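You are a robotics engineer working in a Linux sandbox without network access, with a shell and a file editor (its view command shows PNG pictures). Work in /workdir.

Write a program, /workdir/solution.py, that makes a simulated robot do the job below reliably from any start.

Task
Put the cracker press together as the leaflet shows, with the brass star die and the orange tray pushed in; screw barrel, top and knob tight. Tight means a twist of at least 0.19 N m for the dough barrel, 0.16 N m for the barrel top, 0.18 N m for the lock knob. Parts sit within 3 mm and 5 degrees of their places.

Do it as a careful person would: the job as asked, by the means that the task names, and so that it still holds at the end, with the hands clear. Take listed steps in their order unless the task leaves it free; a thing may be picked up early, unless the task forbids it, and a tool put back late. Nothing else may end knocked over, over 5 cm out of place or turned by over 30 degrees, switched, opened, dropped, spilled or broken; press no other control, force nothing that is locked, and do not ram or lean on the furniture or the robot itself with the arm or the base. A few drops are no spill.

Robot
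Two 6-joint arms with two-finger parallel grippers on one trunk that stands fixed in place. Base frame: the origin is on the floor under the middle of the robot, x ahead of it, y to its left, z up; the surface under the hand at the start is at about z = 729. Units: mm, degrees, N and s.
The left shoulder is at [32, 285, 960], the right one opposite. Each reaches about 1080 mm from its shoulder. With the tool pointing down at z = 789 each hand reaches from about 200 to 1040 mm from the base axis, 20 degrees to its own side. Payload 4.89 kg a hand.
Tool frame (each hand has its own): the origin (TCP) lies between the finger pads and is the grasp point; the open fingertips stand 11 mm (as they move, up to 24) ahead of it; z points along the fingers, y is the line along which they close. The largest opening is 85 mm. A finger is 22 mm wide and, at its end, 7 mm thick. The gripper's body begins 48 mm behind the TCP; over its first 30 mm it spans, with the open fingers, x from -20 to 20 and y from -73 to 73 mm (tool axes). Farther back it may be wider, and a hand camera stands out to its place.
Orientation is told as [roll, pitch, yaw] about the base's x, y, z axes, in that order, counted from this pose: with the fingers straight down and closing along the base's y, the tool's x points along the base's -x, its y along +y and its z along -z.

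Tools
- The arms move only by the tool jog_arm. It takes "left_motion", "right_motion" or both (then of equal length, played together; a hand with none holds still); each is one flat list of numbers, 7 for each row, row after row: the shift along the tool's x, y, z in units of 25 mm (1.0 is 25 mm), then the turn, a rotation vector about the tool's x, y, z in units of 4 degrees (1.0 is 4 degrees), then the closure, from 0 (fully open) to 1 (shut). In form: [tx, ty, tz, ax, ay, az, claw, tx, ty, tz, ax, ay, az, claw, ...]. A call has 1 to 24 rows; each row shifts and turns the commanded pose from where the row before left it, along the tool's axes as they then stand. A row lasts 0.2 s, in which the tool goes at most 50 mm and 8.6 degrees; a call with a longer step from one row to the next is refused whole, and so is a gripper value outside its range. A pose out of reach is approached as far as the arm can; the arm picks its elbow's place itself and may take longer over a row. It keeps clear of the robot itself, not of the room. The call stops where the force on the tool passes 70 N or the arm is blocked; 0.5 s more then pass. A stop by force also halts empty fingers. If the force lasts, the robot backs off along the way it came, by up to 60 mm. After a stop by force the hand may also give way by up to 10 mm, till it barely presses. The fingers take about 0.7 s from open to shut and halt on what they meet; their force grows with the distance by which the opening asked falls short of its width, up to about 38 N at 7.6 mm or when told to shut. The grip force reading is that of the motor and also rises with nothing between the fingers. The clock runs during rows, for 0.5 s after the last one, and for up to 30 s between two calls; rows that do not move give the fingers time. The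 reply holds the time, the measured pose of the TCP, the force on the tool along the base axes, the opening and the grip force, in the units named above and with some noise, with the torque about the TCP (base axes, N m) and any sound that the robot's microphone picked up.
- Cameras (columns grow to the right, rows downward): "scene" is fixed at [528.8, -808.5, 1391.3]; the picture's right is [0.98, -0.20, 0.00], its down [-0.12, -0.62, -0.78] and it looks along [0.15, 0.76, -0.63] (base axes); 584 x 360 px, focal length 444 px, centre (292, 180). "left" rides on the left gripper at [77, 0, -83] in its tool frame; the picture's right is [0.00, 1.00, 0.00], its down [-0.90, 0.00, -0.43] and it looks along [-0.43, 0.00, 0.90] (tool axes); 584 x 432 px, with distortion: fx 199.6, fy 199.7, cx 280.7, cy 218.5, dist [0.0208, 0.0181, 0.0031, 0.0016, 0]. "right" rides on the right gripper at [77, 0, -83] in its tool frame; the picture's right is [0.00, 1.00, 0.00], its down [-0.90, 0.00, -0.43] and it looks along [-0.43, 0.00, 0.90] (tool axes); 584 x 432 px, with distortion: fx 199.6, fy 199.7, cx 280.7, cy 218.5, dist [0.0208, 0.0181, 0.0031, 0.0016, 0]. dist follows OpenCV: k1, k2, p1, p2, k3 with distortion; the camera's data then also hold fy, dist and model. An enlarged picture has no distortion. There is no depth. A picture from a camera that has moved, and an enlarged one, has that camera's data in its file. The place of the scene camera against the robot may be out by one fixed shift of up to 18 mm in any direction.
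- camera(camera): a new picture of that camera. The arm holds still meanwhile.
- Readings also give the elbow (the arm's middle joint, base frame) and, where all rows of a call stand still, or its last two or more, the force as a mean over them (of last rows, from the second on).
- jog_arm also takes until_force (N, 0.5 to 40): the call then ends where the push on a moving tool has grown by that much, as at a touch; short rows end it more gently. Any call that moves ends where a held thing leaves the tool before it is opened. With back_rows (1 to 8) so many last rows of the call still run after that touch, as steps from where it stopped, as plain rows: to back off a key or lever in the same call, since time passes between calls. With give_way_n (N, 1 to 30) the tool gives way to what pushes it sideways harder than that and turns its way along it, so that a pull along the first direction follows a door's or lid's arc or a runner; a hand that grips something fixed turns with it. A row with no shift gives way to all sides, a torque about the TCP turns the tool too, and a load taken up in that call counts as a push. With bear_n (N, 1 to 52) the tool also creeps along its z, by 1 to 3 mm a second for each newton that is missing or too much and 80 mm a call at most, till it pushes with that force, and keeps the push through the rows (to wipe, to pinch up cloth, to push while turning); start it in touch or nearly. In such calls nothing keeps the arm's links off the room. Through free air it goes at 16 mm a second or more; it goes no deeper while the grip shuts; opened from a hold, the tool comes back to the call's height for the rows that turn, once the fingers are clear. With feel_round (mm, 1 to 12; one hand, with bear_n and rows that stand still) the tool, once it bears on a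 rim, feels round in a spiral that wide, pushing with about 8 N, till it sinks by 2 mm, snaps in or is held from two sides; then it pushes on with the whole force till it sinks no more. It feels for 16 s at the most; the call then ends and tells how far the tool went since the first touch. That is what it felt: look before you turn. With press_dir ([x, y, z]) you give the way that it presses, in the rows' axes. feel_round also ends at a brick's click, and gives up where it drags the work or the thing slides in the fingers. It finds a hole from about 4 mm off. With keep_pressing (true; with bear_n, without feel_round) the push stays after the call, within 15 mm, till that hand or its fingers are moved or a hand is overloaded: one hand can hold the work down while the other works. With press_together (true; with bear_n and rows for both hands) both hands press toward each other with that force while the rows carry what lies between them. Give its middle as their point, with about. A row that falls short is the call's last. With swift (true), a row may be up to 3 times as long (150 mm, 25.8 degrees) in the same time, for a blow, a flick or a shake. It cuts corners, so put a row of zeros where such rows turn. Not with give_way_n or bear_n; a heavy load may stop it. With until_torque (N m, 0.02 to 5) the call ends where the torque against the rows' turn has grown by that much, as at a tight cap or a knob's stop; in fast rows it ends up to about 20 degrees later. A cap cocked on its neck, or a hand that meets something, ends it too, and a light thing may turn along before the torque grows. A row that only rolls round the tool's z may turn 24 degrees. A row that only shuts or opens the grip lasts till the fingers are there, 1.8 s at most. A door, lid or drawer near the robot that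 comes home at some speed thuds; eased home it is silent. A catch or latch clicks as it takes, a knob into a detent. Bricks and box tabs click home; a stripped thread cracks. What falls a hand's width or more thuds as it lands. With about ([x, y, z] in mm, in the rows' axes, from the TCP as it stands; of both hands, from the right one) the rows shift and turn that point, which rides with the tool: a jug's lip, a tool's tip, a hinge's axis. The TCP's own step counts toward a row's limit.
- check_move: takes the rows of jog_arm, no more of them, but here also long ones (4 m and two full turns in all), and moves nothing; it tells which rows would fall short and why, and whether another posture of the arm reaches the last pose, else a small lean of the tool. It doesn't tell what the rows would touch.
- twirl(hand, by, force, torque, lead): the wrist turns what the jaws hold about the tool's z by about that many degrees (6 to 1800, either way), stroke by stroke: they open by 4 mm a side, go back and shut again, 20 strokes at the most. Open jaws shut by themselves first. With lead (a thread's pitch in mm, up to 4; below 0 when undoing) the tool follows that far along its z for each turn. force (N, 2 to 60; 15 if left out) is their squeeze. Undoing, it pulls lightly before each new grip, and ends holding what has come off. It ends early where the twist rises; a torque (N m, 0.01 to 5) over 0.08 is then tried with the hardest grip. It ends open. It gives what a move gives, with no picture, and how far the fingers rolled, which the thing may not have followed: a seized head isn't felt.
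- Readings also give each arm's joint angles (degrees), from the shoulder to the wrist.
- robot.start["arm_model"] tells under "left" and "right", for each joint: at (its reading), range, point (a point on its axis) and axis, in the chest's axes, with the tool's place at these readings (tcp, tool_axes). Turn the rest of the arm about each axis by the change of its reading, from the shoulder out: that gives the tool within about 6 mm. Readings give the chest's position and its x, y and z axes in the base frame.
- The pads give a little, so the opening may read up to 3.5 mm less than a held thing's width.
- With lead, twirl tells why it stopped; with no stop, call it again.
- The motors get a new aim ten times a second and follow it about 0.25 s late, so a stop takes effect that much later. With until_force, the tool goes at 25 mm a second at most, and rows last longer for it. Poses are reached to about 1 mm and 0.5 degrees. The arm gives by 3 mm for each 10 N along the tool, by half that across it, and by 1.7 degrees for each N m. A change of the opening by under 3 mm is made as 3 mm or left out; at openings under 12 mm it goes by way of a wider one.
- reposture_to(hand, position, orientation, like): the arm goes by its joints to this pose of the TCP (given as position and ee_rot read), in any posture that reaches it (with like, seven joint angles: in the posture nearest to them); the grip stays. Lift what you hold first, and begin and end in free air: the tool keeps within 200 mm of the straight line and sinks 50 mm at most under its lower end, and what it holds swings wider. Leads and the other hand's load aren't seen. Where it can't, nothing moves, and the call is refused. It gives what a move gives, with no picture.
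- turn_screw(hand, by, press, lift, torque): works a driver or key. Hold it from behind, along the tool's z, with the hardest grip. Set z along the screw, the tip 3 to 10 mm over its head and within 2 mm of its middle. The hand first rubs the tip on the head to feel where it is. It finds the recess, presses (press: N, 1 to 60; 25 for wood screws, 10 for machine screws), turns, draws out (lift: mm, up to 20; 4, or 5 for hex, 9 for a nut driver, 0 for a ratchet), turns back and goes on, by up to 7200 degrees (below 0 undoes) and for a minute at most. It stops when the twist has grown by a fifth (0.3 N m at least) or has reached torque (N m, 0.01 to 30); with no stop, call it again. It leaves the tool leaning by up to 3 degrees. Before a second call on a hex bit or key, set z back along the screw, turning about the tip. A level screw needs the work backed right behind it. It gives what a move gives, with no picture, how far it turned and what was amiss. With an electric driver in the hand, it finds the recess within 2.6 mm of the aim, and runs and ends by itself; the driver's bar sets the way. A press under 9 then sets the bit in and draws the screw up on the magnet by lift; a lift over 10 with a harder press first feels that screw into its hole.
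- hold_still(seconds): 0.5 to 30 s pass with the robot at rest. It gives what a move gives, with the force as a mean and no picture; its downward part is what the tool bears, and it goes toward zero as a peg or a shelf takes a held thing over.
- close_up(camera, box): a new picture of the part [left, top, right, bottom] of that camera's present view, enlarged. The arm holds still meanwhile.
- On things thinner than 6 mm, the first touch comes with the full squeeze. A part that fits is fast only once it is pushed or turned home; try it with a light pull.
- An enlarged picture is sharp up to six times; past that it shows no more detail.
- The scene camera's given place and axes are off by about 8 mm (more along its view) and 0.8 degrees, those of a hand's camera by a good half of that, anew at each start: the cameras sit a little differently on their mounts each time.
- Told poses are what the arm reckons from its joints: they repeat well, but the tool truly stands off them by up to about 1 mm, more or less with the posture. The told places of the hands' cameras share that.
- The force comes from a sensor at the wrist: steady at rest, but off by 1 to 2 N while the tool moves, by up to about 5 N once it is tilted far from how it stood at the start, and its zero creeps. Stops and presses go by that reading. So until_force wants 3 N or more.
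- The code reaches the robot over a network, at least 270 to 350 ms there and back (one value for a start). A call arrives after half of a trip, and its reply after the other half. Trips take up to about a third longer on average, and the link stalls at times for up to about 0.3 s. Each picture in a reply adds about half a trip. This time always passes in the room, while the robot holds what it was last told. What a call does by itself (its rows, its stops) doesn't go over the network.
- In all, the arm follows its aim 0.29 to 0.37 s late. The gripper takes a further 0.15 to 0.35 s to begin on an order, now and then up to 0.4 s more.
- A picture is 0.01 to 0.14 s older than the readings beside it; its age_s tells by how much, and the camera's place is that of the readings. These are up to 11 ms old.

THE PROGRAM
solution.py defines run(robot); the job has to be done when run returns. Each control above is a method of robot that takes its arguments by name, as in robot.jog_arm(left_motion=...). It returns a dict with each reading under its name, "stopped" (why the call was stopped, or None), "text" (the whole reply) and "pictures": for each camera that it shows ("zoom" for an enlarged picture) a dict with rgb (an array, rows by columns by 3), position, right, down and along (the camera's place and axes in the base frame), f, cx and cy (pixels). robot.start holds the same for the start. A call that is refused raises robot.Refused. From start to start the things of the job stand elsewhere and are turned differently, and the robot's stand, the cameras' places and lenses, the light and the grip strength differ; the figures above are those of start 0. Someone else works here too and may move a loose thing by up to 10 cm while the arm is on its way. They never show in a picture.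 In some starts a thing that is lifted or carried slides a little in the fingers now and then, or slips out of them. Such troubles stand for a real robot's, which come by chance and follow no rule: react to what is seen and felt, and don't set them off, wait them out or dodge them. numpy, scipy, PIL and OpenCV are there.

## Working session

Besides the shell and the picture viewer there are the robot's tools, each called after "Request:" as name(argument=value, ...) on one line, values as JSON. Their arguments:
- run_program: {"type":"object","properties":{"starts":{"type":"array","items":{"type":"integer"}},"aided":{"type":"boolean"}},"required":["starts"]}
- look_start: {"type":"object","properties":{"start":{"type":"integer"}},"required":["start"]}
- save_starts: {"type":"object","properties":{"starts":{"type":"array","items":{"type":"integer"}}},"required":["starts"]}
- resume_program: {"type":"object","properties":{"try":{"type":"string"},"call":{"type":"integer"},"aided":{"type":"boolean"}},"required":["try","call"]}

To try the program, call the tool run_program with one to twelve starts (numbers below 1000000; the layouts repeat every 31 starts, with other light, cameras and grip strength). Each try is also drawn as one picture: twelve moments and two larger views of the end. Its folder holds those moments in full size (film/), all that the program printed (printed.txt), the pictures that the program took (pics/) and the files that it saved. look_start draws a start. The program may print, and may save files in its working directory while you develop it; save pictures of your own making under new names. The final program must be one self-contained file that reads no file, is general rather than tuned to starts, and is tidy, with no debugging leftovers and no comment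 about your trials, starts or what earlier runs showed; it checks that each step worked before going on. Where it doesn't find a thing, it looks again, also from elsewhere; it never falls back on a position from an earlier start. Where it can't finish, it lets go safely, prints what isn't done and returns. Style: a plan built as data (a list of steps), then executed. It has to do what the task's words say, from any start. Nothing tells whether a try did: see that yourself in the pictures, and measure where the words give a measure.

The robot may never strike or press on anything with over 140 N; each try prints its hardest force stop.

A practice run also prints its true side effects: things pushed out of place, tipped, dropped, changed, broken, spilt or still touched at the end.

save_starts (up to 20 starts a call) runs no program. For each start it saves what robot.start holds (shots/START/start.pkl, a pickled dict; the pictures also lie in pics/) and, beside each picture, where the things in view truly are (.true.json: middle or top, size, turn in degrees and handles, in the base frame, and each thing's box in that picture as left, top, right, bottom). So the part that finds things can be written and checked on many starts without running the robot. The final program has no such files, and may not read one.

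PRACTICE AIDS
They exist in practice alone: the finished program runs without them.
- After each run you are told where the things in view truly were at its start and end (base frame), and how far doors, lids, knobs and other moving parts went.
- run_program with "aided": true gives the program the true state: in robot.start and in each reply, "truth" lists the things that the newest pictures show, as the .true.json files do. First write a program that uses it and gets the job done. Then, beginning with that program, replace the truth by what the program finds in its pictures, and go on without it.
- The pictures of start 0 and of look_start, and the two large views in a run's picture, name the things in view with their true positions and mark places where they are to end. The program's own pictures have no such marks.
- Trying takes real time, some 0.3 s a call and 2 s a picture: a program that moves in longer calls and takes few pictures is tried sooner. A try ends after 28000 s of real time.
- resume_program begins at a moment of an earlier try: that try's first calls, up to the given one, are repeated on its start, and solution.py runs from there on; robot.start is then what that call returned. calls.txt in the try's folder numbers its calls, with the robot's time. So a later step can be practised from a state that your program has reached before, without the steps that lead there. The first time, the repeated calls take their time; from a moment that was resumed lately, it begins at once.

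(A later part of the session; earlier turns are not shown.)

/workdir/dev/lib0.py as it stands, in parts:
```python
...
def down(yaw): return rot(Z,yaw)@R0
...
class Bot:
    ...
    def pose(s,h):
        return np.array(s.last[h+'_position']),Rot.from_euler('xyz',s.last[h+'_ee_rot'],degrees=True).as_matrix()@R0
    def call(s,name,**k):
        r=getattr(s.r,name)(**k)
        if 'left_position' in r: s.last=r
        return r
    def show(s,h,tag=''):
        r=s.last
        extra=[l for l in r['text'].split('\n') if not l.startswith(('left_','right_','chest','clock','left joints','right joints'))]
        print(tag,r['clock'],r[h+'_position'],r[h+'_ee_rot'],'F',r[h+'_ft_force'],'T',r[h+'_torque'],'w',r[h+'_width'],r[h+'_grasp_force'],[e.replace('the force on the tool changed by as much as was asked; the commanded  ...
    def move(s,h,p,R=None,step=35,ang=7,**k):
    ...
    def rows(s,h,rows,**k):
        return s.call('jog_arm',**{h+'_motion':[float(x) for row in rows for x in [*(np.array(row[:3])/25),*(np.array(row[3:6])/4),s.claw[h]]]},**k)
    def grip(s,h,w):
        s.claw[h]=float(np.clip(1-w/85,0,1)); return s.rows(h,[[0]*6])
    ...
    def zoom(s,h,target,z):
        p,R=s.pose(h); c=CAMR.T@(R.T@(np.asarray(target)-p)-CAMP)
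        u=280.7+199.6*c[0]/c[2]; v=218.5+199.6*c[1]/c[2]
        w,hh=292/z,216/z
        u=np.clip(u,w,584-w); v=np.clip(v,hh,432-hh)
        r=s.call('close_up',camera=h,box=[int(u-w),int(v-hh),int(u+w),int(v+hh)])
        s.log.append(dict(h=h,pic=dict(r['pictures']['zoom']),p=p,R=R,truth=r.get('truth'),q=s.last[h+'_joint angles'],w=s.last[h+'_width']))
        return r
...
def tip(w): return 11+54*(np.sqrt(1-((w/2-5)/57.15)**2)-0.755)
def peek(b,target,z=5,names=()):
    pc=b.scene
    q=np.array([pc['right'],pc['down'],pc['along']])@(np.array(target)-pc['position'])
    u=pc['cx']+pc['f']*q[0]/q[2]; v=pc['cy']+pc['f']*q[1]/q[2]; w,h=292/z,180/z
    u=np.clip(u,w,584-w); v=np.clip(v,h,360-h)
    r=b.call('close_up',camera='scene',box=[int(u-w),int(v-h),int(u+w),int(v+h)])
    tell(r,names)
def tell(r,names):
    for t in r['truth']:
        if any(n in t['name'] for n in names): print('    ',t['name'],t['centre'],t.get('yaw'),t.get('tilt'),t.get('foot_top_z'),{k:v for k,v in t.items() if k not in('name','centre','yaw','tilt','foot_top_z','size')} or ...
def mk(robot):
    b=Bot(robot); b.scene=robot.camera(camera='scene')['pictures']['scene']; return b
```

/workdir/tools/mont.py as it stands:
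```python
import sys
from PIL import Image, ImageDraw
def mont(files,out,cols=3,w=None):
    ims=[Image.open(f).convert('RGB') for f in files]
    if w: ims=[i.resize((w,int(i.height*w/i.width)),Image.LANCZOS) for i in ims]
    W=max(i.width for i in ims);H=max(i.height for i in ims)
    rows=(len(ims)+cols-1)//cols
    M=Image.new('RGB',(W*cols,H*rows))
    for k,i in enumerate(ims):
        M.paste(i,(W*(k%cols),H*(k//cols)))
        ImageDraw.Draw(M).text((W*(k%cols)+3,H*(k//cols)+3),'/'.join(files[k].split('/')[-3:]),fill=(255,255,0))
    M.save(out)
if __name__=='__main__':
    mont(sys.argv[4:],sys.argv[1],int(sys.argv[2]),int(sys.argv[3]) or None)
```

Request:
resume_program(try="007_start14", call=85, aided=true)

```text
start 14: the program ran to its end; ended at 183 s after 17 calls; force stops 0; side effects: press barrel is still touched; picture: runs/008_start14/film.png
truly, at the start (base frame, mm): press stand middle [749.0, -15.0, 782.0], turned 165.0 degrees; catch tray middle [912.0, 297.0, 753.0], turned -103.0 degrees; star die middle [750.0, 109.0, 750.0], turned 4.0 degrees; plunger middle [809.0, 168.0, 809.0], turned -87.0 degrees; plunger handle middle [623.0, -249.0, 752.0], turned -110.0 degrees; dough barrel middle [847.0, -308.0, 765.0], turned 99.0 degrees; barrel top middle [758.0, -322.0, 755.0], turned 132.0 degrees; lock knob middle [604.0, -156.0, 752.0], turned -140.0 degrees; brown mailer left inner wall middle [659.0, -537.0, 737.0], turned to 0.0 degrees (shut 90.0, open 0.0); brown mailer left wall top middle [656.0, -566.0, 737.0], turned to 0.0 degrees (shut 90.0, open 0.0); press parts board middle [720.0, -222.0, 740.0], turned -92.0 degrees; ribbon die middle [736.0, 244.0, 750.0], turned -62.0 degrees; brown mailer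 left outer wall middle [652.0, -596.0, 737.0], turned to 0.0 degrees (shut 90.0, open 0.0); brown mailer left front ear middle [566.0, -590.0, 737.0], turned to -0.0 degrees (shut 90.0, open 0.0); brown mailer left back ear middle [738.0, -608.0, 737.0], turned to 0.0 degrees (shut 90.0, open 0.0); press parts board middle [829.0, 204.0, 740.0], turned -87.0 degrees
truly, at the end (base frame, mm): press stand middle [748.0, -16.0, 782.0], turned 167.0 degrees; catch tray middle [748.0, -17.0, 757.0], turned 167.0 degrees; star die middle [743.0, -35.0, 830.0], turned 3.0 degrees; plunger middle [809.0, 167.0, 809.0], turned -82.0 degrees; plunger handle middle [624.0, -249.0, 752.0], turned -110.0 degrees; dough barrel middle [743.0, -35.0, 871.0], turned -24.0 degrees; barrel top middle [758.0, -322.0, 755.0], turned 132.0 degrees; lock knob middle [604.0, -156.0, 752.0], turned -140.0 degrees; press parts board middle [720.0, -222.0, 740.0], turned -92.0 degrees; press parts board middle [829.0, 204.0, 740.0], turned -87.0 degrees; ribbon die middle [736.0, 244.0, 750.0], turned -62.0 degrees; press leaflet middle [1093.0, -114.0, 868.0], turned -92.0 degrees
truly, parts that move: brown mailer left inner wall turns from 90 (shut) to 0 (open) degrees: 0 at the start, 0 to 0 on the way, 0 at the end; brown mailer left wall top turns from 90 (shut) to 0 (open) degrees: 0 at the start, 0 to 0 on the way, 0 at the end; brown mailer left outer wall turns from 90 (shut) to 0 (open) degrees: 0 at the start, 0 to 0 on the way, 0 at the end; brown mailer left front ear turns from 90 (shut) to 0 (open) degrees: -0 at the start, -0 to -0 on the way, -0 at the end; brown mailer left back ear turns from 90 (shut) to 0 (open) degrees: 0 at the start, 0 to 0 on the way, 0 at the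 end; brown mailer left lid wing turns from 90 (shut) to 0 (open) degrees: 0 at the start, 0 to 0 on the way, 0 at the end
 160.0 [761.9, -188.7, 835.2] [0.0, 0.1, 99.8] F [-0.5, 0.0, -0.2] T [-0.01, -0.07, 0.01] w 0.0 17.7 
 161.4 [761.7, -188.8, 839.7] [0.0, 0.1, 99.8] F [-0.4, 0.3, 0.7] T [-0.07, -0.08, -0.02] w 0.0 17.5 
 162.8 [761.6, -188.4, 843.5] [0.0, 0.1, 99.8] F [-0.5, 0.1, 0.1] T [-0.03, -0.08, -0.01] w 0.0 17.2 
 164.1 [761.5, -188.6, 847.1] [0.0, 0.1, 99.8] F [-0.2, -0.1, -0.1] T [0.02, -0.04, -0.02] w 0.0 17.4 
 165.5 [761.5, -188.8, 851.1] [0.0, 0.1, 99.8] F [-0.6, 0.2, -0.4] T [-0.04, -0.11, -0.01] w 0.0 17.1 
 167.3 [761.5, -188.7, 851.1] [0.0, 0.1, 99.8] F [-0.9, -0.1, -0.3] T [0.0, -0.15, -0.02] w 0.0 17.2 
 169.9 [762.8, -189.2, 965.5] [0.0, 0.1, 99.8] F [-0.4, 0.3, -0.6] T [-0.04, -0.07, -0.02] w 0.0 17.2 
 171.7 [762.8, -189.2, 965.4] [0.0, 0.1, 99.8] F [-0.3, 0.2, -0.1] T [-0.04, -0.07, -0.02] w 0.0 17.4 
 174.9 [744.5, -33.6, 962.8] [0.3, -0.2, 100.3] F [-0.3, -0.4, 0.0] T [0.05, -0.05, -0.02] w 0.0 16.9 
     press stand [748.0, -16.0, 782.0] 167.0 0 [736.0, 828.0] 
     star die [743.0, -35.0, 830.0] 3.0 0 [824.0, 837.0] 
     dough barrel [743.0, -35.0, 871.0] -24.0 0 [821.0, 921.0] 
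 174.9 [744.5, -33.6, 962.8] [0.3, -0.2, 100.3] F [-0.3, -0.4, 0.0] T [0.05, -0.05, -0.02] w 0.0 16.9 
down 182.4 [744.7, -35.1, 904.3] [-0.3, 0.0, 99.8] F [-1.2, -0.1, 1.5] T [-0.02, -0.11, -0.01] w 0.0 17.3 ['stopped in row 24 (right hand): TOUCH']
[ 0.3        -0.8        76.91439619]
     press stand [748.0, -16.0, 782.0] 167.0 0 [736.0, 828.0] 
     star die [743.0, -35.0, 830.0] 3.0 0 [824.0, 837.0] 
     dough barrel [743.0, -35.0, 871.0] -24.0 0 [821.0, 921.0]
```

View /workdir/tmp/b.png

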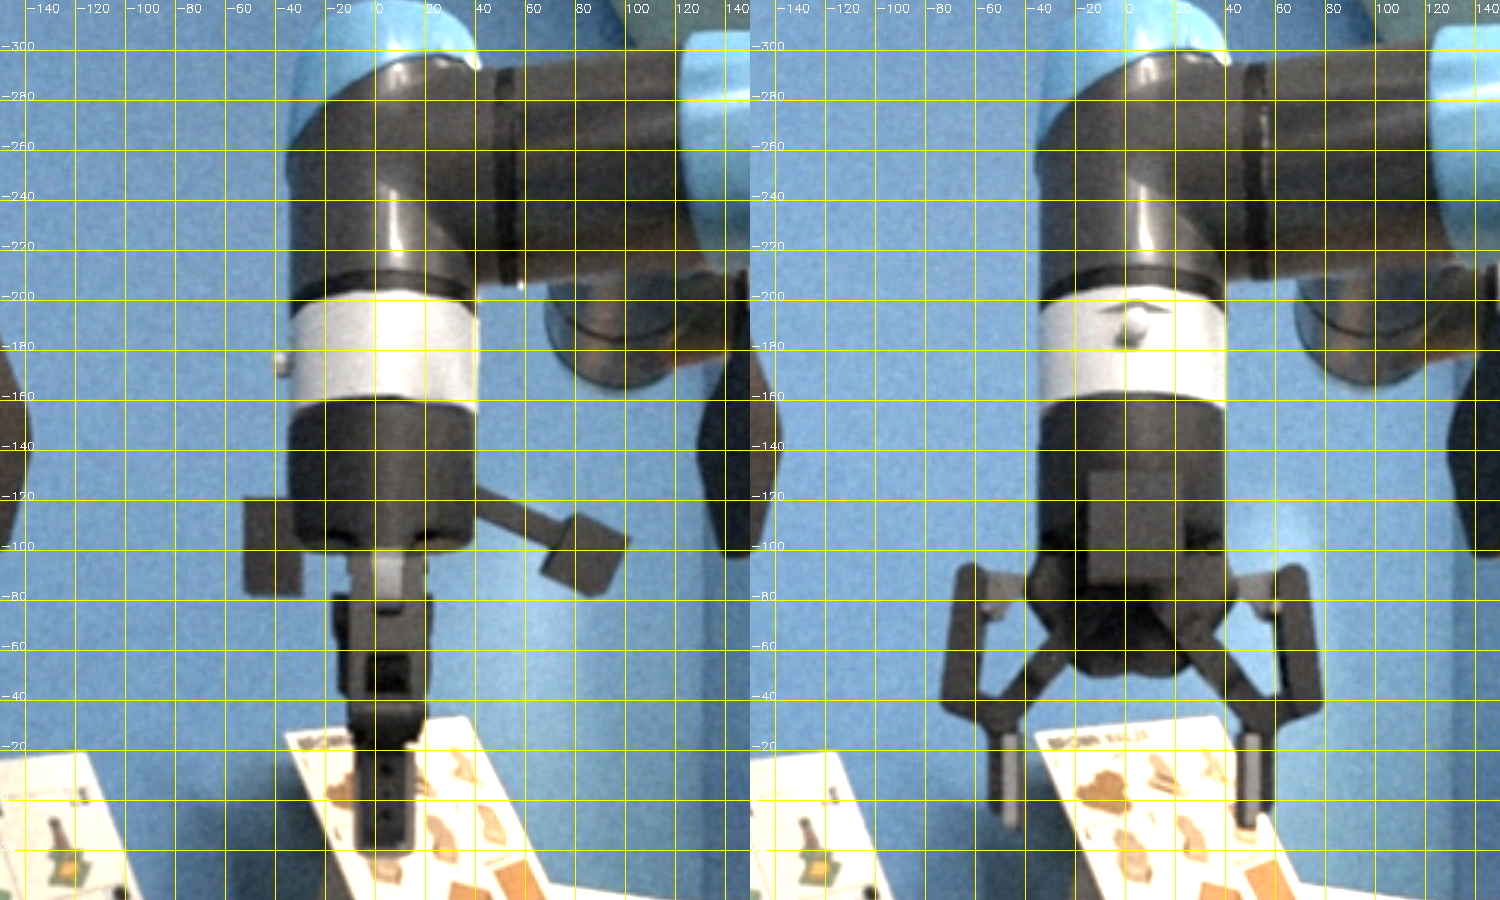

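```bash
cd /workdir; cat > dev/e7.py <<'EOF'
def run(robot):
    b=mk(robot); h='right'; b.claw[h]=1; b.show(h)
    o=np.array([744.4,-34.3,735.6]); N=['dough','stand']
    peek(b,o+[0,0,110],5,N)
    b.rows(h,[[0]*6]*5,bear_n=5); b.show(h); peek(b,o+[0,0,110],5,N)
    for i in range(4):
        b.rows(h,[[0,0,0,0,0,6]]*8,bear_n=5,until_torque=0.3); b.show(h); peek(b,o+[0,0,110],5,N)
    for i in range(4):
        r=b.call('twirl',hand=h,by=180,force=30,torque=0.3,lead=2); b.show(h); peek(b,o+[0,0,110],5,N)
    print(r)
EOF
cat dev/lib0.py dev/e7.py > solution.py
```

```text
(no output)
```

Request:
resume_program(try="007_start14", call=85, aided=true)

```text
start 14: the program ran to its end; ended at 246 s after 20 calls; force stops 0; side effects: none; picture: runs/009_start14/film.png
truly, at the start (base frame, mm): press stand middle [749.0, -15.0, 782.0], turned 165.0 degrees; catch tray middle [912.0, 297.0, 753.0], turned -103.0 degrees; star die middle [750.0, 109.0, 750.0], turned 4.0 degrees; plunger middle [809.0, 168.0, 809.0], turned -87.0 degrees; plunger handle middle [623.0, -249.0, 752.0], turned -110.0 degrees; dough barrel middle [847.0, -308.0, 765.0], turned 99.0 degrees; barrel top middle [758.0, -322.0, 755.0], turned 132.0 degrees; lock knob middle [604.0, -156.0, 752.0], turned -140.0 degrees; brown mailer left inner wall middle [659.0, -537.0, 737.0], turned to 0.0 degrees (shut 90.0, open 0.0); brown mailer left wall top middle [656.0, -566.0, 737.0], turned to 0.0 degrees (shut 90.0, open 0.0); press parts board middle [720.0, -222.0, 740.0], turned -92.0 degrees; ribbon die middle [736.0, 244.0, 750.0], turned -62.0 degrees; brown mailer left outer wall middle [652.0, -596.0, 737.0], turned to 0.0 degrees (shut 90.0, open 0.0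); brown mailer left front ear middle [566.0, -590.0, 737.0], turned to -0.0 degrees (shut 90.0, open 0.0); brown mailer left back ear middle [738.0, -608.0, 737.0], turned to 0.0 degrees (shut 90.0, open 0.0); press parts board middle [829.0, 204.0, 740.0], turned -87.0 degrees
truly, at the end (base frame, mm): press stand middle [749.0, -15.0, 782.0], turned 165.0 degrees; catch tray middle [750.0, -16.0, 757.0], turned 165.0 degrees; star die middle [743.0, -34.0, 830.0], turned 3.0 degrees; plunger middle [809.0, 167.0, 809.0], turned -82.0 degrees; plunger handle middle [624.0, -249.0, 752.0], turned -110.0 degrees; dough barrel middle [744.0, -34.0, 867.0], turned -27.0 degrees; barrel top middle [758.0, -322.0, 755.0], turned 132.0 degrees; lock knob middle [604.0, -156.0, 752.0], turned -140.0 degrees; press parts board middle [720.0, -222.0, 740.0], turned -92.0 degrees; press parts board middle [829.0, 204.0, 740.0], turned -87.0 degrees; ribbon die middle [736.0, 244.0, 750.0], turned -62.0 degrees; press leaflet middle [1093.0, -114.0, 868.0], turned -92.0 degrees
truly, parts that move: brown mailer left inner wall turns from 90 (shut) to 0 (open) degrees: 0 at the start, 0 to 0 on the way, 0 at the end; brown mailer left wall top turns from 90 (shut) to 0 (open) degrees: 0 at the start, 0 to 0 on the way, 0 at the end; brown mailer left outer wall turns from 90 (shut) to 0 (open) degrees: 0 at the start, 0 to 0 on the way, 0 at the end; brown mailer left front ear turns from 90 (shut) to 0 (open) degrees: -0 at the start, -0 to -0 on the way, -0 at the end; brown mailer left back ear turns from 90 (shut) to 0 (open) degrees: 0 at the start, 0 to 0 on the way, 0 at the end
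0.4], 'left_ft_force': [-0.7, 0.4, 0.2], 'left_mean force': [-0.64, 0.15, 0.29], 'left_torque': [-0.07, -0.09, 0.0], 'left_width': 84.8, 'left_grasp_force': 0.0, 'left_joint angles': [-24.4, -15.9, 0.0, 117.0, 101.0, 90.0, -24.7], 'left_elbow': [-43.0, 366.0, 1369.0], 'right_position': [745.1, -34.6, 910.7], 'right_ee_rot': [-0.3, 0.0, -24.3], 'right_ft_force': [-0.9, 0.1, 0.2], 'right_mean force': [-0.85, 0.35, 0.22], 'right_torque': [-0.01, -0.14, -0.01], 'right_width': 66.0, 'right_grasp_force': 0.0, 'right_joint angles': [19.6, 44.7, 0.0, 61.5, 106.0, 90.2, 43.9], 'right_elbow': [339.0, -313.0, 1262.1], 'chest position': [0.0, -0.1, 959.9], 'chest axes': [[1.0, 0.0, 0.0], [0.0, 1.0, 0.0], [0.0, 0.0, 1.0]], 'fingers rolled': 0.0, 'strokes': 2, 'truth': [{'name': 'press stand', 'centre': [749.0, -15.0, 782.0], 'size': [140.0, 150.0, 92.0], 'yaw': 165.0, 'tilt': 0, 'foot_top_z': [736.0, 828.0]}, {'name': 'catch tray', 'centre': [750.0, -16.0, 757.0], 'size': [76.0, 116.0, 18.0], 'yaw': 165.0, 'tilt': 0, 'foot_top_z': [748.0, 766.0]}, {'name': 'star die', 'centre': [743.0, -34.0, 830.0], 'size': [40.0, 40.0, 13.0], 'yaw': 3.0, 'tilt': 0, 'foot_top_z': [824.0, 837.0]}, {'name': 'plunger', 'centre': [809.0, 167.0, 809.0], 'size': [36.0, 36.0, 131.0], 'yaw': -82.0, 'tilt': 0, 'foot_top_z': [744.0, 875.0]}, {'name': 'plunger handle', 'centre': [624.0, -249.0, 752.0], 'size': [116.0, 24.0, 16.0], 'yaw': -110.0, 'tilt': 0, 'foot_top_z': [744.0, 760.0]}, {'name': 'dough barrel', 'centre': [744.0, -34.0, 867.0], 'size': [56.0, 56.0, 100.0], 'yaw': -27.0, 'tilt': 0, 'foot_top_z': [817.0, 917.0]}, {'name': 'barrel top', 'centre': [758.0, -322.0, 755.0], 'size': [54.0, 54.0, 22.0], 'yaw': 132.0, 'tilt': 0, 'foot_top_z': [744.0, 766.0]}, {'name': 'lock knob', 'centre': [604.0, -156.0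, 752.0], 'size': [28.0, 28.0, 17.0], 'yaw': -140.0, 'tilt': 0, 'foot_top_z': [744.0, 761.0]}, {'name': 'press parts board', 'centre': [720.0, -222.0, 740.0], 'size': [200.0, 280.0, 8.0], 'yaw': -92.0, 'tilt': 0, 'foot_top_z': [736.0, 744.0]}, {'name': 'press parts board', 'centre': [829.0, 204.0, 740.0], 'size': [200.0, 280.0, 8.0], 'yaw': -87.0, 'tilt': 0, 'foot_top_z': [736.0, 744.0]}, {'name': 'ribbon die', 'centre': [736.0, 244.0, 750.0], 'size': [40.0, 40.0, 13.0], 'yaw': -62.0, 'tilt': 0, 'foot_top_z': [744.0, 757.0]}, {'name': 'press leaflet', 'centre': [1093.0, -114.0, 868.0], 'size': [420.0, 193.0, 265.0], 'yaw': -92.0, 'tilt': 0, 'foot_top_z': [736.0, 1001.0]}], 'pictures': {}}
```

```bash
cd /workdir; R=$(ls -d runs/* | tail -1); cut -c1-700 $R/printed.txt
```

```text
 150.1 [745.0, -34.5, 914.4] [0.0, -0.1, 99.9] F [-0.9, 0.0, -2.3] T [-0.04, -0.03, -0.01] w 43.6 22.9 ['stopped in row 14 (right hand): TOUCH']
     press stand [749.0, -15.0, 782.0] 165.0 0 [736.0, 828.0] 
     dough barrel [744.0, -34.0, 871.0] -27.0 0 [821.0, 921.0] 
 153.1 [745.0, -34.5, 914.4] [0.0, -0.1, 99.9] F [-0.2, 0.6, 1.1] T [-0.09, -0.03, 0.0] w 43.6 22.9 
     press stand [749.0, -15.0, 782.0] 165.0 0 [736.0, 828.0] 
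     dough barrel [744.0, -34.0, 871.0] -27.0 0 [821.0, 921.0] 
 156.1 [745.3, -34.6, 914.1] [0.0, -0.1, 52.2] F [-0.3, -0.4, 1.3] T [0.01, -0.12, 0.04] w 43.6 22.4 
     press stand [749.0, -15.0, 782.0] 165.0 0 [736.0, 828.0] 
     dough barrel [744.0, -34.0, 870.0] -75.0 0 [820.0, 920.0] 
 159.1 [745.4, -34.8, 913.9] [0.0, 0.0, 4.1] F [1.1, -2.6, 0.6] T [0.0, -0.03, 0.03] w 43.6 23.6 
     press stand [749.0, -15.0, 782.0] 165.0 0 [736.0, 828.0] 
     dough barrel [744.0, -34.0, 870.0] -123.0 0 [820.0, 920.0] 
 162.2 [745.1, -34.8, 913.9] [0.0, -0.2, -44.1] F [0.9, -2.2, 0.2] T [-0.07, -0.08, 0.05] w 43.6 22.6 
     press stand [749.0, -15.0, 782.0] 165.0 0 [736.0, 828.0] 
     dough barrel [744.0, -34.0, 870.0] -171.0 0 [820.0, 920.0] 
 165.2 [744.9, -34.5, 913.7] [0.0, 0.0, -91.9] F [0.2, -0.5, 0.5] T [0.03, 0.01, 0.03] w 43.2 22.4 
     press stand [749.0, -15.0, 782.0] 165.0 0 [736.0, 828.0] 
     dough barrel [744.0, -34.0, 870.0] 143.0 0 [820.0, 920.0] 
 184.0 [744.9, -34.5, 913.0] [0.1, -0.1, -91.8] F [-0.2, 0.2, 0.3] T [-0.04, -0.03, 0.0] w 65.2 0.0 ['fingers rolled: 180.0', 'strokes: 2']
     press stand [749.0, -15.0, 782.0] 165.0 0 [736.0, 828.0] 
     dough barrel [744.0, -34.0, 869.0] -37.0 0 [819.0, 919.0] 
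 203.4 [744.8, -34.6, 911.8] [0.0, 0.0, -91.9] F [-0.6, -0.2, 0.0] T [0.02, -0.09, 0.0] w 64.8 0.0 ['fingers rolled: 180.0', 'strokes: 2']
     press stand [749.0, -15.0, 782.0] 165.0 0 [736.0, 828.0] 
     dough barrel [744.0, -34.0, 868.0] 143.0 0 [818.0, 918.0] 
 230.8 [745.0, -34.5, 910.8] [-0.3, 0.0, -22.1] F [0.0, 0.3, 0.5] T [-0.05, -0.02, -0.03] w 65.6 0.0 ['fingers rolled: 128.0', 'strokes: 3', 'stopped: the twist at the wrist rose to the torque asked for']
     press stand [749.0, -15.0, 782.0] 165.0 0 [736.0, 828.0] 
     dough barrel [744.0, -34.0, 867.0] -27.0 0 [817.0, 917.0] 
 245.5 [745.1, -34.6, 910.7] [-0.3, 0.0, -24.3] F [-0.9, 0.1, 0.2] T [-0.01, -0.14, -0.01] w 66.0 0.0 ['fingers rolled: 0.0', 'strokes: 2', 'stopped: the twist at the wrist rose to the torque asked for']
     press stand [749.0, -15.0, 782.0] 165.0 0 [736.0, 828.0] 
     dough barrel [744.0, -34.0, 867.0] -27.0 0 [817.0, 917.0] 
{'stopped': 'the twist at the wrist rose to the torque asked for', 'text': 'clock: 245.5\nleft_position: [450.3, 449.9, 1050.6]\nleft_ee_rot: [-0.1, 0.2, -0.4]\nleft_ft_force: [-0.7, 0.4, 0.2]\nleft_mean force: [-0.64, 0.15, 0.29]\nleft_torque: [-0.07, -0.09, 0.0]\nleft_width: 84.8\nleft_grasp_force: 0.0\nleft_joint angles: [-24.4, -15.9, 0.0, 117.0, 101.0, 90.0, -24.7]\nleft_elbow: [-43.0, 366.0, 1369.0]\nright_position: [745.1, -34.6, 910.7]\nright_ee_rot: [-0.3, 0.0, -24.3]\nright_ft_force: [-0.9, 0.1, 0.2]\nright_mean force: [-0.85, 0.35, 0.22]\nright_torque: [-0.01, -0.14, -0.01]\nright_width: 66.0\nright_grasp_force: 0.0\nright_joint angles: [19.6, 44.7, 0.0, 61.5, 106.0, 90.2, 43.9]\n
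```

```bash
cd /workdir; tail -2 runs/009_start14/calls.txt; cat > dev/e8.py <<'EOF'
def run(robot):
    b=mk(robot); h='right'; b.show(h)
    o=np.array([744.4,-34.3,735.6]); N=['dough','stand','plunger','barrel top']
    b.rows(h,[[0,0,-25,0,0,0]]*3); b.move(h,[600,-400,1000],down(0))
    h='left'; c=np.array([808.7,167.3,743.6]); g=np.array([0,0,105+24]); R=down(8)
    b.move(h,c+g+[0,0,120],R); b.grip(h,35); b.move(h,c+g+[0,0,40],R); b.move(h,c+g,R,until_force=5); b.grip(h,0); b.show(h,'plunger')
    b.move(h,c+g+[0,0,10],R,step=3);b.move(h,c+g+[0,0,190],R,step=15); b.call('hold_still',seconds=1); b.show(h); R=down(-14.5)
    b.move(h,o+g+[0,0,198],R,step=15); r=b.zoom(h,b.pose(h)[0]-[0,0,50],2.5); tell(r,N); b.show(h)
    b.move(h,o+g+[0,0,170],R,step=2,until_force=4); b.show(h)
    b.move(h,o+g+[0,0,90],R,step=4,until_force=4); b.show(h);print(b.pose(h)[0]-g-o); r=b.zoom(h,b.pose(h)[0]-[0,0,50],2.5); tell(r,N)
    b.rows(h,[[0]*6]*12,bear_n=15); b.show(h);print(b.pose(h)[0]-g-o)
    b.rows(h,[[0,0,0,0,0,2]]*5,until_torque=.2); b.show(h); r=b.zoom(h,b.pose(h)[0]-[0,0,50],2.5); tell(r,N)
    b.move(h,b.pose(h)[0],R); b.show(h)
    b.grip(h,35); b.rows(h,[[0,0,-25,0,0,0]]*3); r=b.zoom(h,o+[0,0,200],4); tell(r,N); b.move(h,[450,450,1050],down(0))
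    h='right'; c=np.array([758,-322.4,743.6]); g=np.array([0,0,2.5+tip(54)]); R=down(140)
    b.move(h,c+g+[0,0,120],R); b.grip(h,75); b.move(h,c+g+[0,0,30],R); b.move(h,c+g,R,until_force=5); b.grip(h,0); b.show(h,'top')
    b.move(h,c+g+[0,0,10],R,step=3);b.move(h,c+g+[0,0,240],R,step=15); b.move(h,o+g+[0,0,248],R,step=15); r=b.zoom(h,b.pose(h)[0]-[0,0,30],2.5); tell(r,N); b.show(h)
    b.move(h,o+g+[0,0,160],R,step=3,until_force=4); b.show(h);print(b.pose(h)[0]-g-o); peek(b,o+[0,0,180],5,N)
    for i in range(3):
        b.rows(h,[[0,0,0,0,0,15]]*6,bear_n=4,until_torque=0.2); b.show(h); peek(b,o+[0,0,180],5,N)
    r=b.call('twirl',hand=h,by=900,force=30,torque=0.25,lead=2); b.show(h); peek(b,o+[0,0,180],5,N)
EOF
cat dev/lib0.py dev/e8.py > solution.py
```

```text
104 245.5 s twirl
105 245.8 s close_up
```

Request:
resume_program(try="009_start14", call=104, aided=true)

```text
start 14: the program ran to its end; ended at 390 s after 44 calls; force stops 0; side effects: none; picture: runs/010_start14/film.png
truly, at the start (base frame, mm): press stand middle [749.0, -15.0, 782.0], turned 165.0 degrees; catch tray middle [912.0, 297.0, 753.0], turned -103.0 degrees; star die middle [750.0, 109.0, 750.0], turned 4.0 degrees; plunger middle [809.0, 168.0, 809.0], turned -87.0 degrees; plunger handle middle [623.0, -249.0, 752.0], turned -110.0 degrees; dough barrel middle [847.0, -308.0, 765.0], turned 99.0 degrees; barrel top middle [758.0, -322.0, 755.0], turned 132.0 degrees; lock knob middle [604.0, -156.0, 752.0], turned -140.0 degrees; brown mailer left inner wall middle [659.0, -537.0, 737.0], turned to 0.0 degrees (shut 90.0, open 0.0); brown mailer left wall top middle [656.0, -566.0, 737.0], turned to 0.0 degrees (shut 90.0, open 0.0); press parts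 board middle [720.0, -222.0, 740.0], turned -92.0 degrees; ribbon die middle [736.0, 244.0, 750.0], turned -62.0 degrees; brown mailer left outer wall middle [652.0, -596.0, 737.0], turned to 0.0 degrees (shut 90.0, open 0.0); brown mailer left front ear middle [566.0, -590.0, 737.0], turned to -0.0 degrees (shut 90.0, open 0.0); brown mailer left back ear middle [738.0, -608.0, 737.0], turned to 0.0 degrees (shut 90.0, open 0.0); press parts board middle [829.0, 204.0, 740.0], turned -87.0 degrees
truly, at the end (base frame, mm): press stand middle [749.0, -15.0, 782.0], turned 165.0 degrees; catch tray middle [750.0, -16.0, 757.0], turned 165.0 degrees; star die middle [743.0, -34.0, 830.0], turned 3.0 degrees; plunger middle [744.0, -35.0, 902.0], turned -106.0 degrees; plunger handle middle [624.0, -249.0, 752.0], turned -110.0 degrees; dough barrel middle [744.0, -34.0, 867.0], turned -27.0 degrees; barrel top middle [744.0, -34.0, 916.0], turned 136.0 degrees; lock knob middle [604.0, -156.0, 752.0], turned -140.0 degrees; press parts board middle [720.0, -222.0, 740.0], turned -92.0 degrees; press parts board middle [829.0, 204.0, 740.0], turned -87.0 degrees; ribbon die middle [736.0, 244.0, 750.0], turned -62.0 degrees; press leaflet middle [1093.0, -114.0, 868.0], turned -92.0 degrees
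truly, parts that move: brown mailer left inner wall turns from 90 (shut) to 0 (open) degrees: 0 at the start, 0 to 0 on the way, 0 at the end; brown mailer left wall top turns from 90 (shut) to 0 (open) degrees: 0 at the start, 0 to 0 on the way, 0 at the end; brown mailer left outer wall turns from 90 (shut) to 0 (open) degrees: 0 at the start, 0 to 0 on the way, 0 at the end; brown mailer left front ear turns from 90 (shut) to 0 (open) degrees: -0 at the start, -0 to -0 on the way, -0 at the end; brown mailer left back ear turns from 90 (shut) to 0 (open) degrees: 0 at the start, 0 to 0 on the way, 0 at the end; brown mailer front wall turns from 90 (shut) to 0 (open) degrees: 0 at the start, 0 to 0 on the way, 0 at the end; brown mailer left lid wing turns from 90 (shut) to 0 (open) degrees: 0 at the start, 0 to 0 on the way, 0 at the end
barrel [744.0, -34.0, 867.0] -27.0 0 [817.0, 917.0] 
     barrel top [744.0, -34.0, 994.0] 132.0 0 [983.0, 1005.0] 
 323.6 [744.1, -34.2, 1005.8] [-0.2, 0.2, 139.8] F [-0.5, 0.0, 0.5] T [-0.01, -0.08, -0.01] w 53.6 23.4 
 331.4 [744.6, -34.8, 931.4] [0.2, 0.1, 139.8] F [-0.3, 0.4, 2.1] T [-0.08, -0.05, -0.02] w 53.2 23.7 ['stopped in row 4 (right hand): TOUCH']
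[  0.2         -0.5        173.23142121]
     press stand [749.0, -15.0, 782.0] 165.0 0 [736.0, 828.0] 
     plunger [744.0, -35.0, 902.0] -106.0 0 [837.0, 968.0] 
     plunger handle [624.0, -249.0, 752.0] -110.0 0 [744.0, 760.0] 
     dough barrel [744.0, -34.0, 867.0] -27.0 0 [817.0, 917.0] 
     barrel top [744.0, -34.0, 920.0] 131.0 0 [909.0, 931.0] 
 334.0 [744.9, -34.8, 930.9] [0.3, 0.1, 50.1] F [0.7, -2.8, 2.6] T [0.0, -0.01, 0.03] w 53.2 23.5 
     press stand [749.0, -15.0, 782.0] 165.0 0 [736.0, 828.0] 
     plunger [744.0, -35.0, 902.0] -106.0 0 [837.0, 968.0] 
     plunger handle [624.0, -249.0, 752.0] -110.0 0 [744.0, 760.0] 
     dough barrel [744.0, -34.0, 867.0] -27.0 0 [817.0, 917.0] 
     barrel top [744.0, -34.0, 919.0] 42.0 0 [908.0, 930.0] 
 336.8 [744.9, -34.8, 930.1] [0.0, 0.1, -39.9] F [0.6, -2.5, 3.2] T [-0.05, -0.08, 0.03] w 53.2 24.0 
     press stand [749.0, -15.0, 782.0] 165.0 0 [736.0, 828.0] 
     plunger [744.0, -35.0, 902.0] -106.0 0 [837.0, 968.0] 
     plunger handle [624.0, -249.0, 752.0] -110.0 0 [744.0, 760.0] 
     dough barrel [744.0, -34.0, 867.0] -27.0 0 [817.0, 917.0] 
     barrel top [744.0, -34.0, 919.0] -49.0 0 [908.0, 930.0] 
 339.6 [744.8, -34.7, 929.6] [-0.2, -0.2, -129.9] F [0.4, -3.0, 2.8] T [-0.03, -0.01, 0.04] w 53.2 23.4 
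     press stand [749.0, -15.0, 782.0] 165.0 0 [736.0, 828.0] 
     plunger [744.0, -35.0, 902.0] -106.0 0 [837.0, 968.0] 
     plunger handle [624.0, -249.0, 752.0] -110.0 0 [744.0, 760.0] 
     dough barrel [744.0, -34.0, 867.0] -27.0 0 [817.0, 917.0] 
     barrel top [744.0, -34.0, 918.0] -139.0 0 [907.0, 929.0] 
 389.3 [744.7, -35.0, 928.4] [-0.1, 0.3, 8.5] F [-0.9, 0.5, 1.0] T [-0.09, -0.13, -0.01] w 66.8 0.0 ['fingers rolled: 436.0', 'strokes: 5', 'stopped: the twist at the wrist rose to the torque asked for']
     press stand [749.0, -15.0, 782.0] 165.0 0 [736.0, 828.0] 
     plunger [744.0, -35.0, 902.0] -106.0 0 [837.0, 968.0] 
     plunger handle [624.0, -249.0, 752.0] -110.0 0 [744.0, 760.0] 
     dough barrel [744.0, -34.0, 867.0] -27.0 0 [817.0, 917.0] 
     barrel top [744.0, -34.0, 916.0] 136.0 0 [905.0, 927.0]
```

```bash
cd /workdir; R=$(ls -d runs/* | tail -1); cut -c1-250 $R/printed.txt | grep -v "handle\|stand"; tail -2 $R/calls.txt;  python3 tools/mont.py tmp/a.png 4 438 $(ls $R/pics/*zoom.png | tail -10)
```

```text
 245.5 [745.1, -34.6, 910.8] [-0.3, 0.0, -24.3] F [-0.9, 0.1, 0.2] T [-0.01, -0.14, -0.01] w 66.0 0.0 ['fingers rolled: 0.0', 'strokes: 2', 'stopped: the twist at the wrist rose to the torque asked for']
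plunger 262.6 [808.6, 167.2, 872.4] [-0.1, 0.2, 8.4] F [-0.6, 0.5, -0.2] T [-0.06, -0.09, 0.04] w 8.0 23.7 
 269.7 [808.8, 166.7, 1063.5] [0.2, 0.1, 7.9] F [-0.1, 0.2, -1.2] T [-0.01, -0.01, -0.01] w 8.0 23.4 
     plunger [746.0, -35.0, 1000.0] -105.0 0 [934.0, 1065.0] 
     dough barrel [744.0, -34.0, 867.0] -27.0 0 [817.0, 917.0] 
     barrel top [758.0, -322.0, 755.0] 132.0 0 [744.0, 766.0] 
 274.0 [745.3, -34.7, 1063.1] [-0.2, 0.0, -14.4] F [-0.2, 0.7, -1.3] T [-0.06, -0.01, 0.02] w 8.0 23.1 
 278.4 [743.9, -33.9, 1034.3] [-0.1, 0.1, -14.4] F [-0.4, 0.2, -1.7] T [-0.02, -0.08, 0.02] w 8.0 23.9 
 283.2 [743.7, -33.8, 965.3] [0.4, 0.1, -14.7] F [-1.4, -0.1, 0.1] T [0.04, -0.17, 0.03] w 8.0 24.0 ['stopped in row 20 (left hand): TOUCH']
[ -0.7   0.5 100.7]
     plunger [744.0, -34.0, 902.0] -105.0 0 [837.0, 968.0] 
     dough barrel [744.0, -34.0, 867.0] -27.0 0 [817.0, 917.0] 
     barrel top [758.0, -322.0, 755.0] 132.0 0 [744.0, 766.0] 
 287.1 [743.5, -33.6, 965.2] [0.4, -0.2, -14.7] F [-2.4, 1.0, 13.4] T [0.02, -0.1, 0.02] w 8.0 23.5 
[ -0.9   0.7 100.6]
 289.5 [743.9, -33.4, 965.0] [0.5, -0.2, -24.4] F [-1.2, 1.7, 14.5] T [-0.21, 0.0, 0.1] w 8.0 23.5 
     plunger [745.0, -34.0, 902.0] -113.0 0 [837.0, 968.0] 
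     dough barrel [744.0, -34.0, 867.0] -27.0 0 [817.0, 917.0] 
     barrel top [758.0, -322.0, 755.0] 132.0 0 [744.0, 766.0] 
 291.3 [743.7, -34.6, 964.6] [0.0, 0.0, -15.1] F [-1.0, 0.7, 13.9] T [-0.1, -0.13, -0.07] w 8.0 23.0 
     plunger [744.0, -35.0, 902.0] -106.0 0 [837.0, 968.0] 
     dough barrel [744.0, -34.0, 867.0] -27.0 0 [817.0, 917.0] 
     barrel top [758.0, -322.0, 755.0] 132.0 0 [744.0, 766.0] 
top 312.6 [758.2, -322.5, 766.4] [-0.1, 0.0, 139.9] F [-0.8, 0.0, 1.2] T [0.0, -0.07, 0.01] w 53.6 23.5 
     plunger [744.0, -35.0, 902.0] -106.0 0 [837.0, 968.0] 
     dough barrel [744.0, -34.0, 867.0] -27.0 0 [817.0, 917.0] 
     barrel top [744.0, -34.0, 994.0] 132.0 0 [983.0, 1005.0] 
 323.6 [744.1, -34.2, 1005.8] [-0.2, 0.2, 139.8] F [-0.5, 0.0, 0.5] T [-0.01, -0.08, -0.01] w 53.6 23.4 
 331.4 [744.6, -34.8, 931.4] [0.2, 0.1, 139.8] F [-0.3, 0.4, 2.1] T [-0.08, -0.05, -0.02] w 53.2 23.7 ['stopped in row 4 (right hand): TOUCH']
[  0.2         -0.5        173.23142121]
     plunger [744.0, -35.0, 902.0] -106.0 0 [837.0, 968.0] 
     dough barrel [744.0, -34.0, 867.0] -27.0 0 [817.0, 917.0] 
     barrel top [744.0, -34.0, 920.0] 131.0 0 [909.0, 931.0] 
 334.0 [744.9, -34.8, 930.9] [0.3, 0.1, 50.1] F [0.7, -2.8, 2.6] T [0.0, -0.01, 0.03] w 53.2 23.5 
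     plunger [744.0, -35.0, 902.0] -106.0 0 [837.0, 968.0] 
     dough barrel [744.0, -34.0, 867.0] -27.0 0 [817.0, 917.0] 
     barrel top [744.0, -34.0, 919.0] 42.0 0 [908.0, 930.0] 
 336.8 [744.9, -34.8, 930.1] [0.0, 0.1, -39.9] F [0.6, -2.5, 3.2] T [-0.05, -0.08, 0.03] w 53.2 24.0 
     plunger [744.0, -35.0, 902.0] -106.0 0 [837.0, 968.0] 
     dough barrel [744.0, -34.0, 867.0] -27.0 0 [817.0, 917.0] 
     barrel top [744.0, -34.0, 919.0] -49.0 0 [908.0, 930.0] 
 339.6 [744.8, -34.7, 929.6] [-0.2, -0.2, -129.9] F [0.4, -3.0, 2.8] T [-0.03, -0.01, 0.04] w 53.2 23.4 
     plunger [744.0, -35.0, 902.0] -106.0 0 [837.0, 968.0] 
     dough barrel [744.0, -34.0, 867.0] -27.0 0 [817.0, 917.0] 
     barrel top [744.0, -34.0, 918.0] -139.0 0 [907.0, 929.0] 
 389.3 [744.7, -35.0, 928.4] [-0.1, 0.3, 8.5] F [-0.9, 0.5, 1.0] T [-0.09, -0.13, -0.01] w 66.8 0.0 ['fingers rolled: 436.0', 'strokes: 5', 'stopped: the twist at the wrist rose to the torque asked for']
     plunger [744.0, -35.0, 902.0] -106.0 0 [837.0, 968.0] 
     dough barrel [744.0, -34.0, 867.0] -27.0 0 [817.0, 917.0] 
     barrel top [744.0, -34.0, 916.0] 136.0 0 [905.0, 927.0] 
147 389.3 s twirl
148 389.6 s close_up
```

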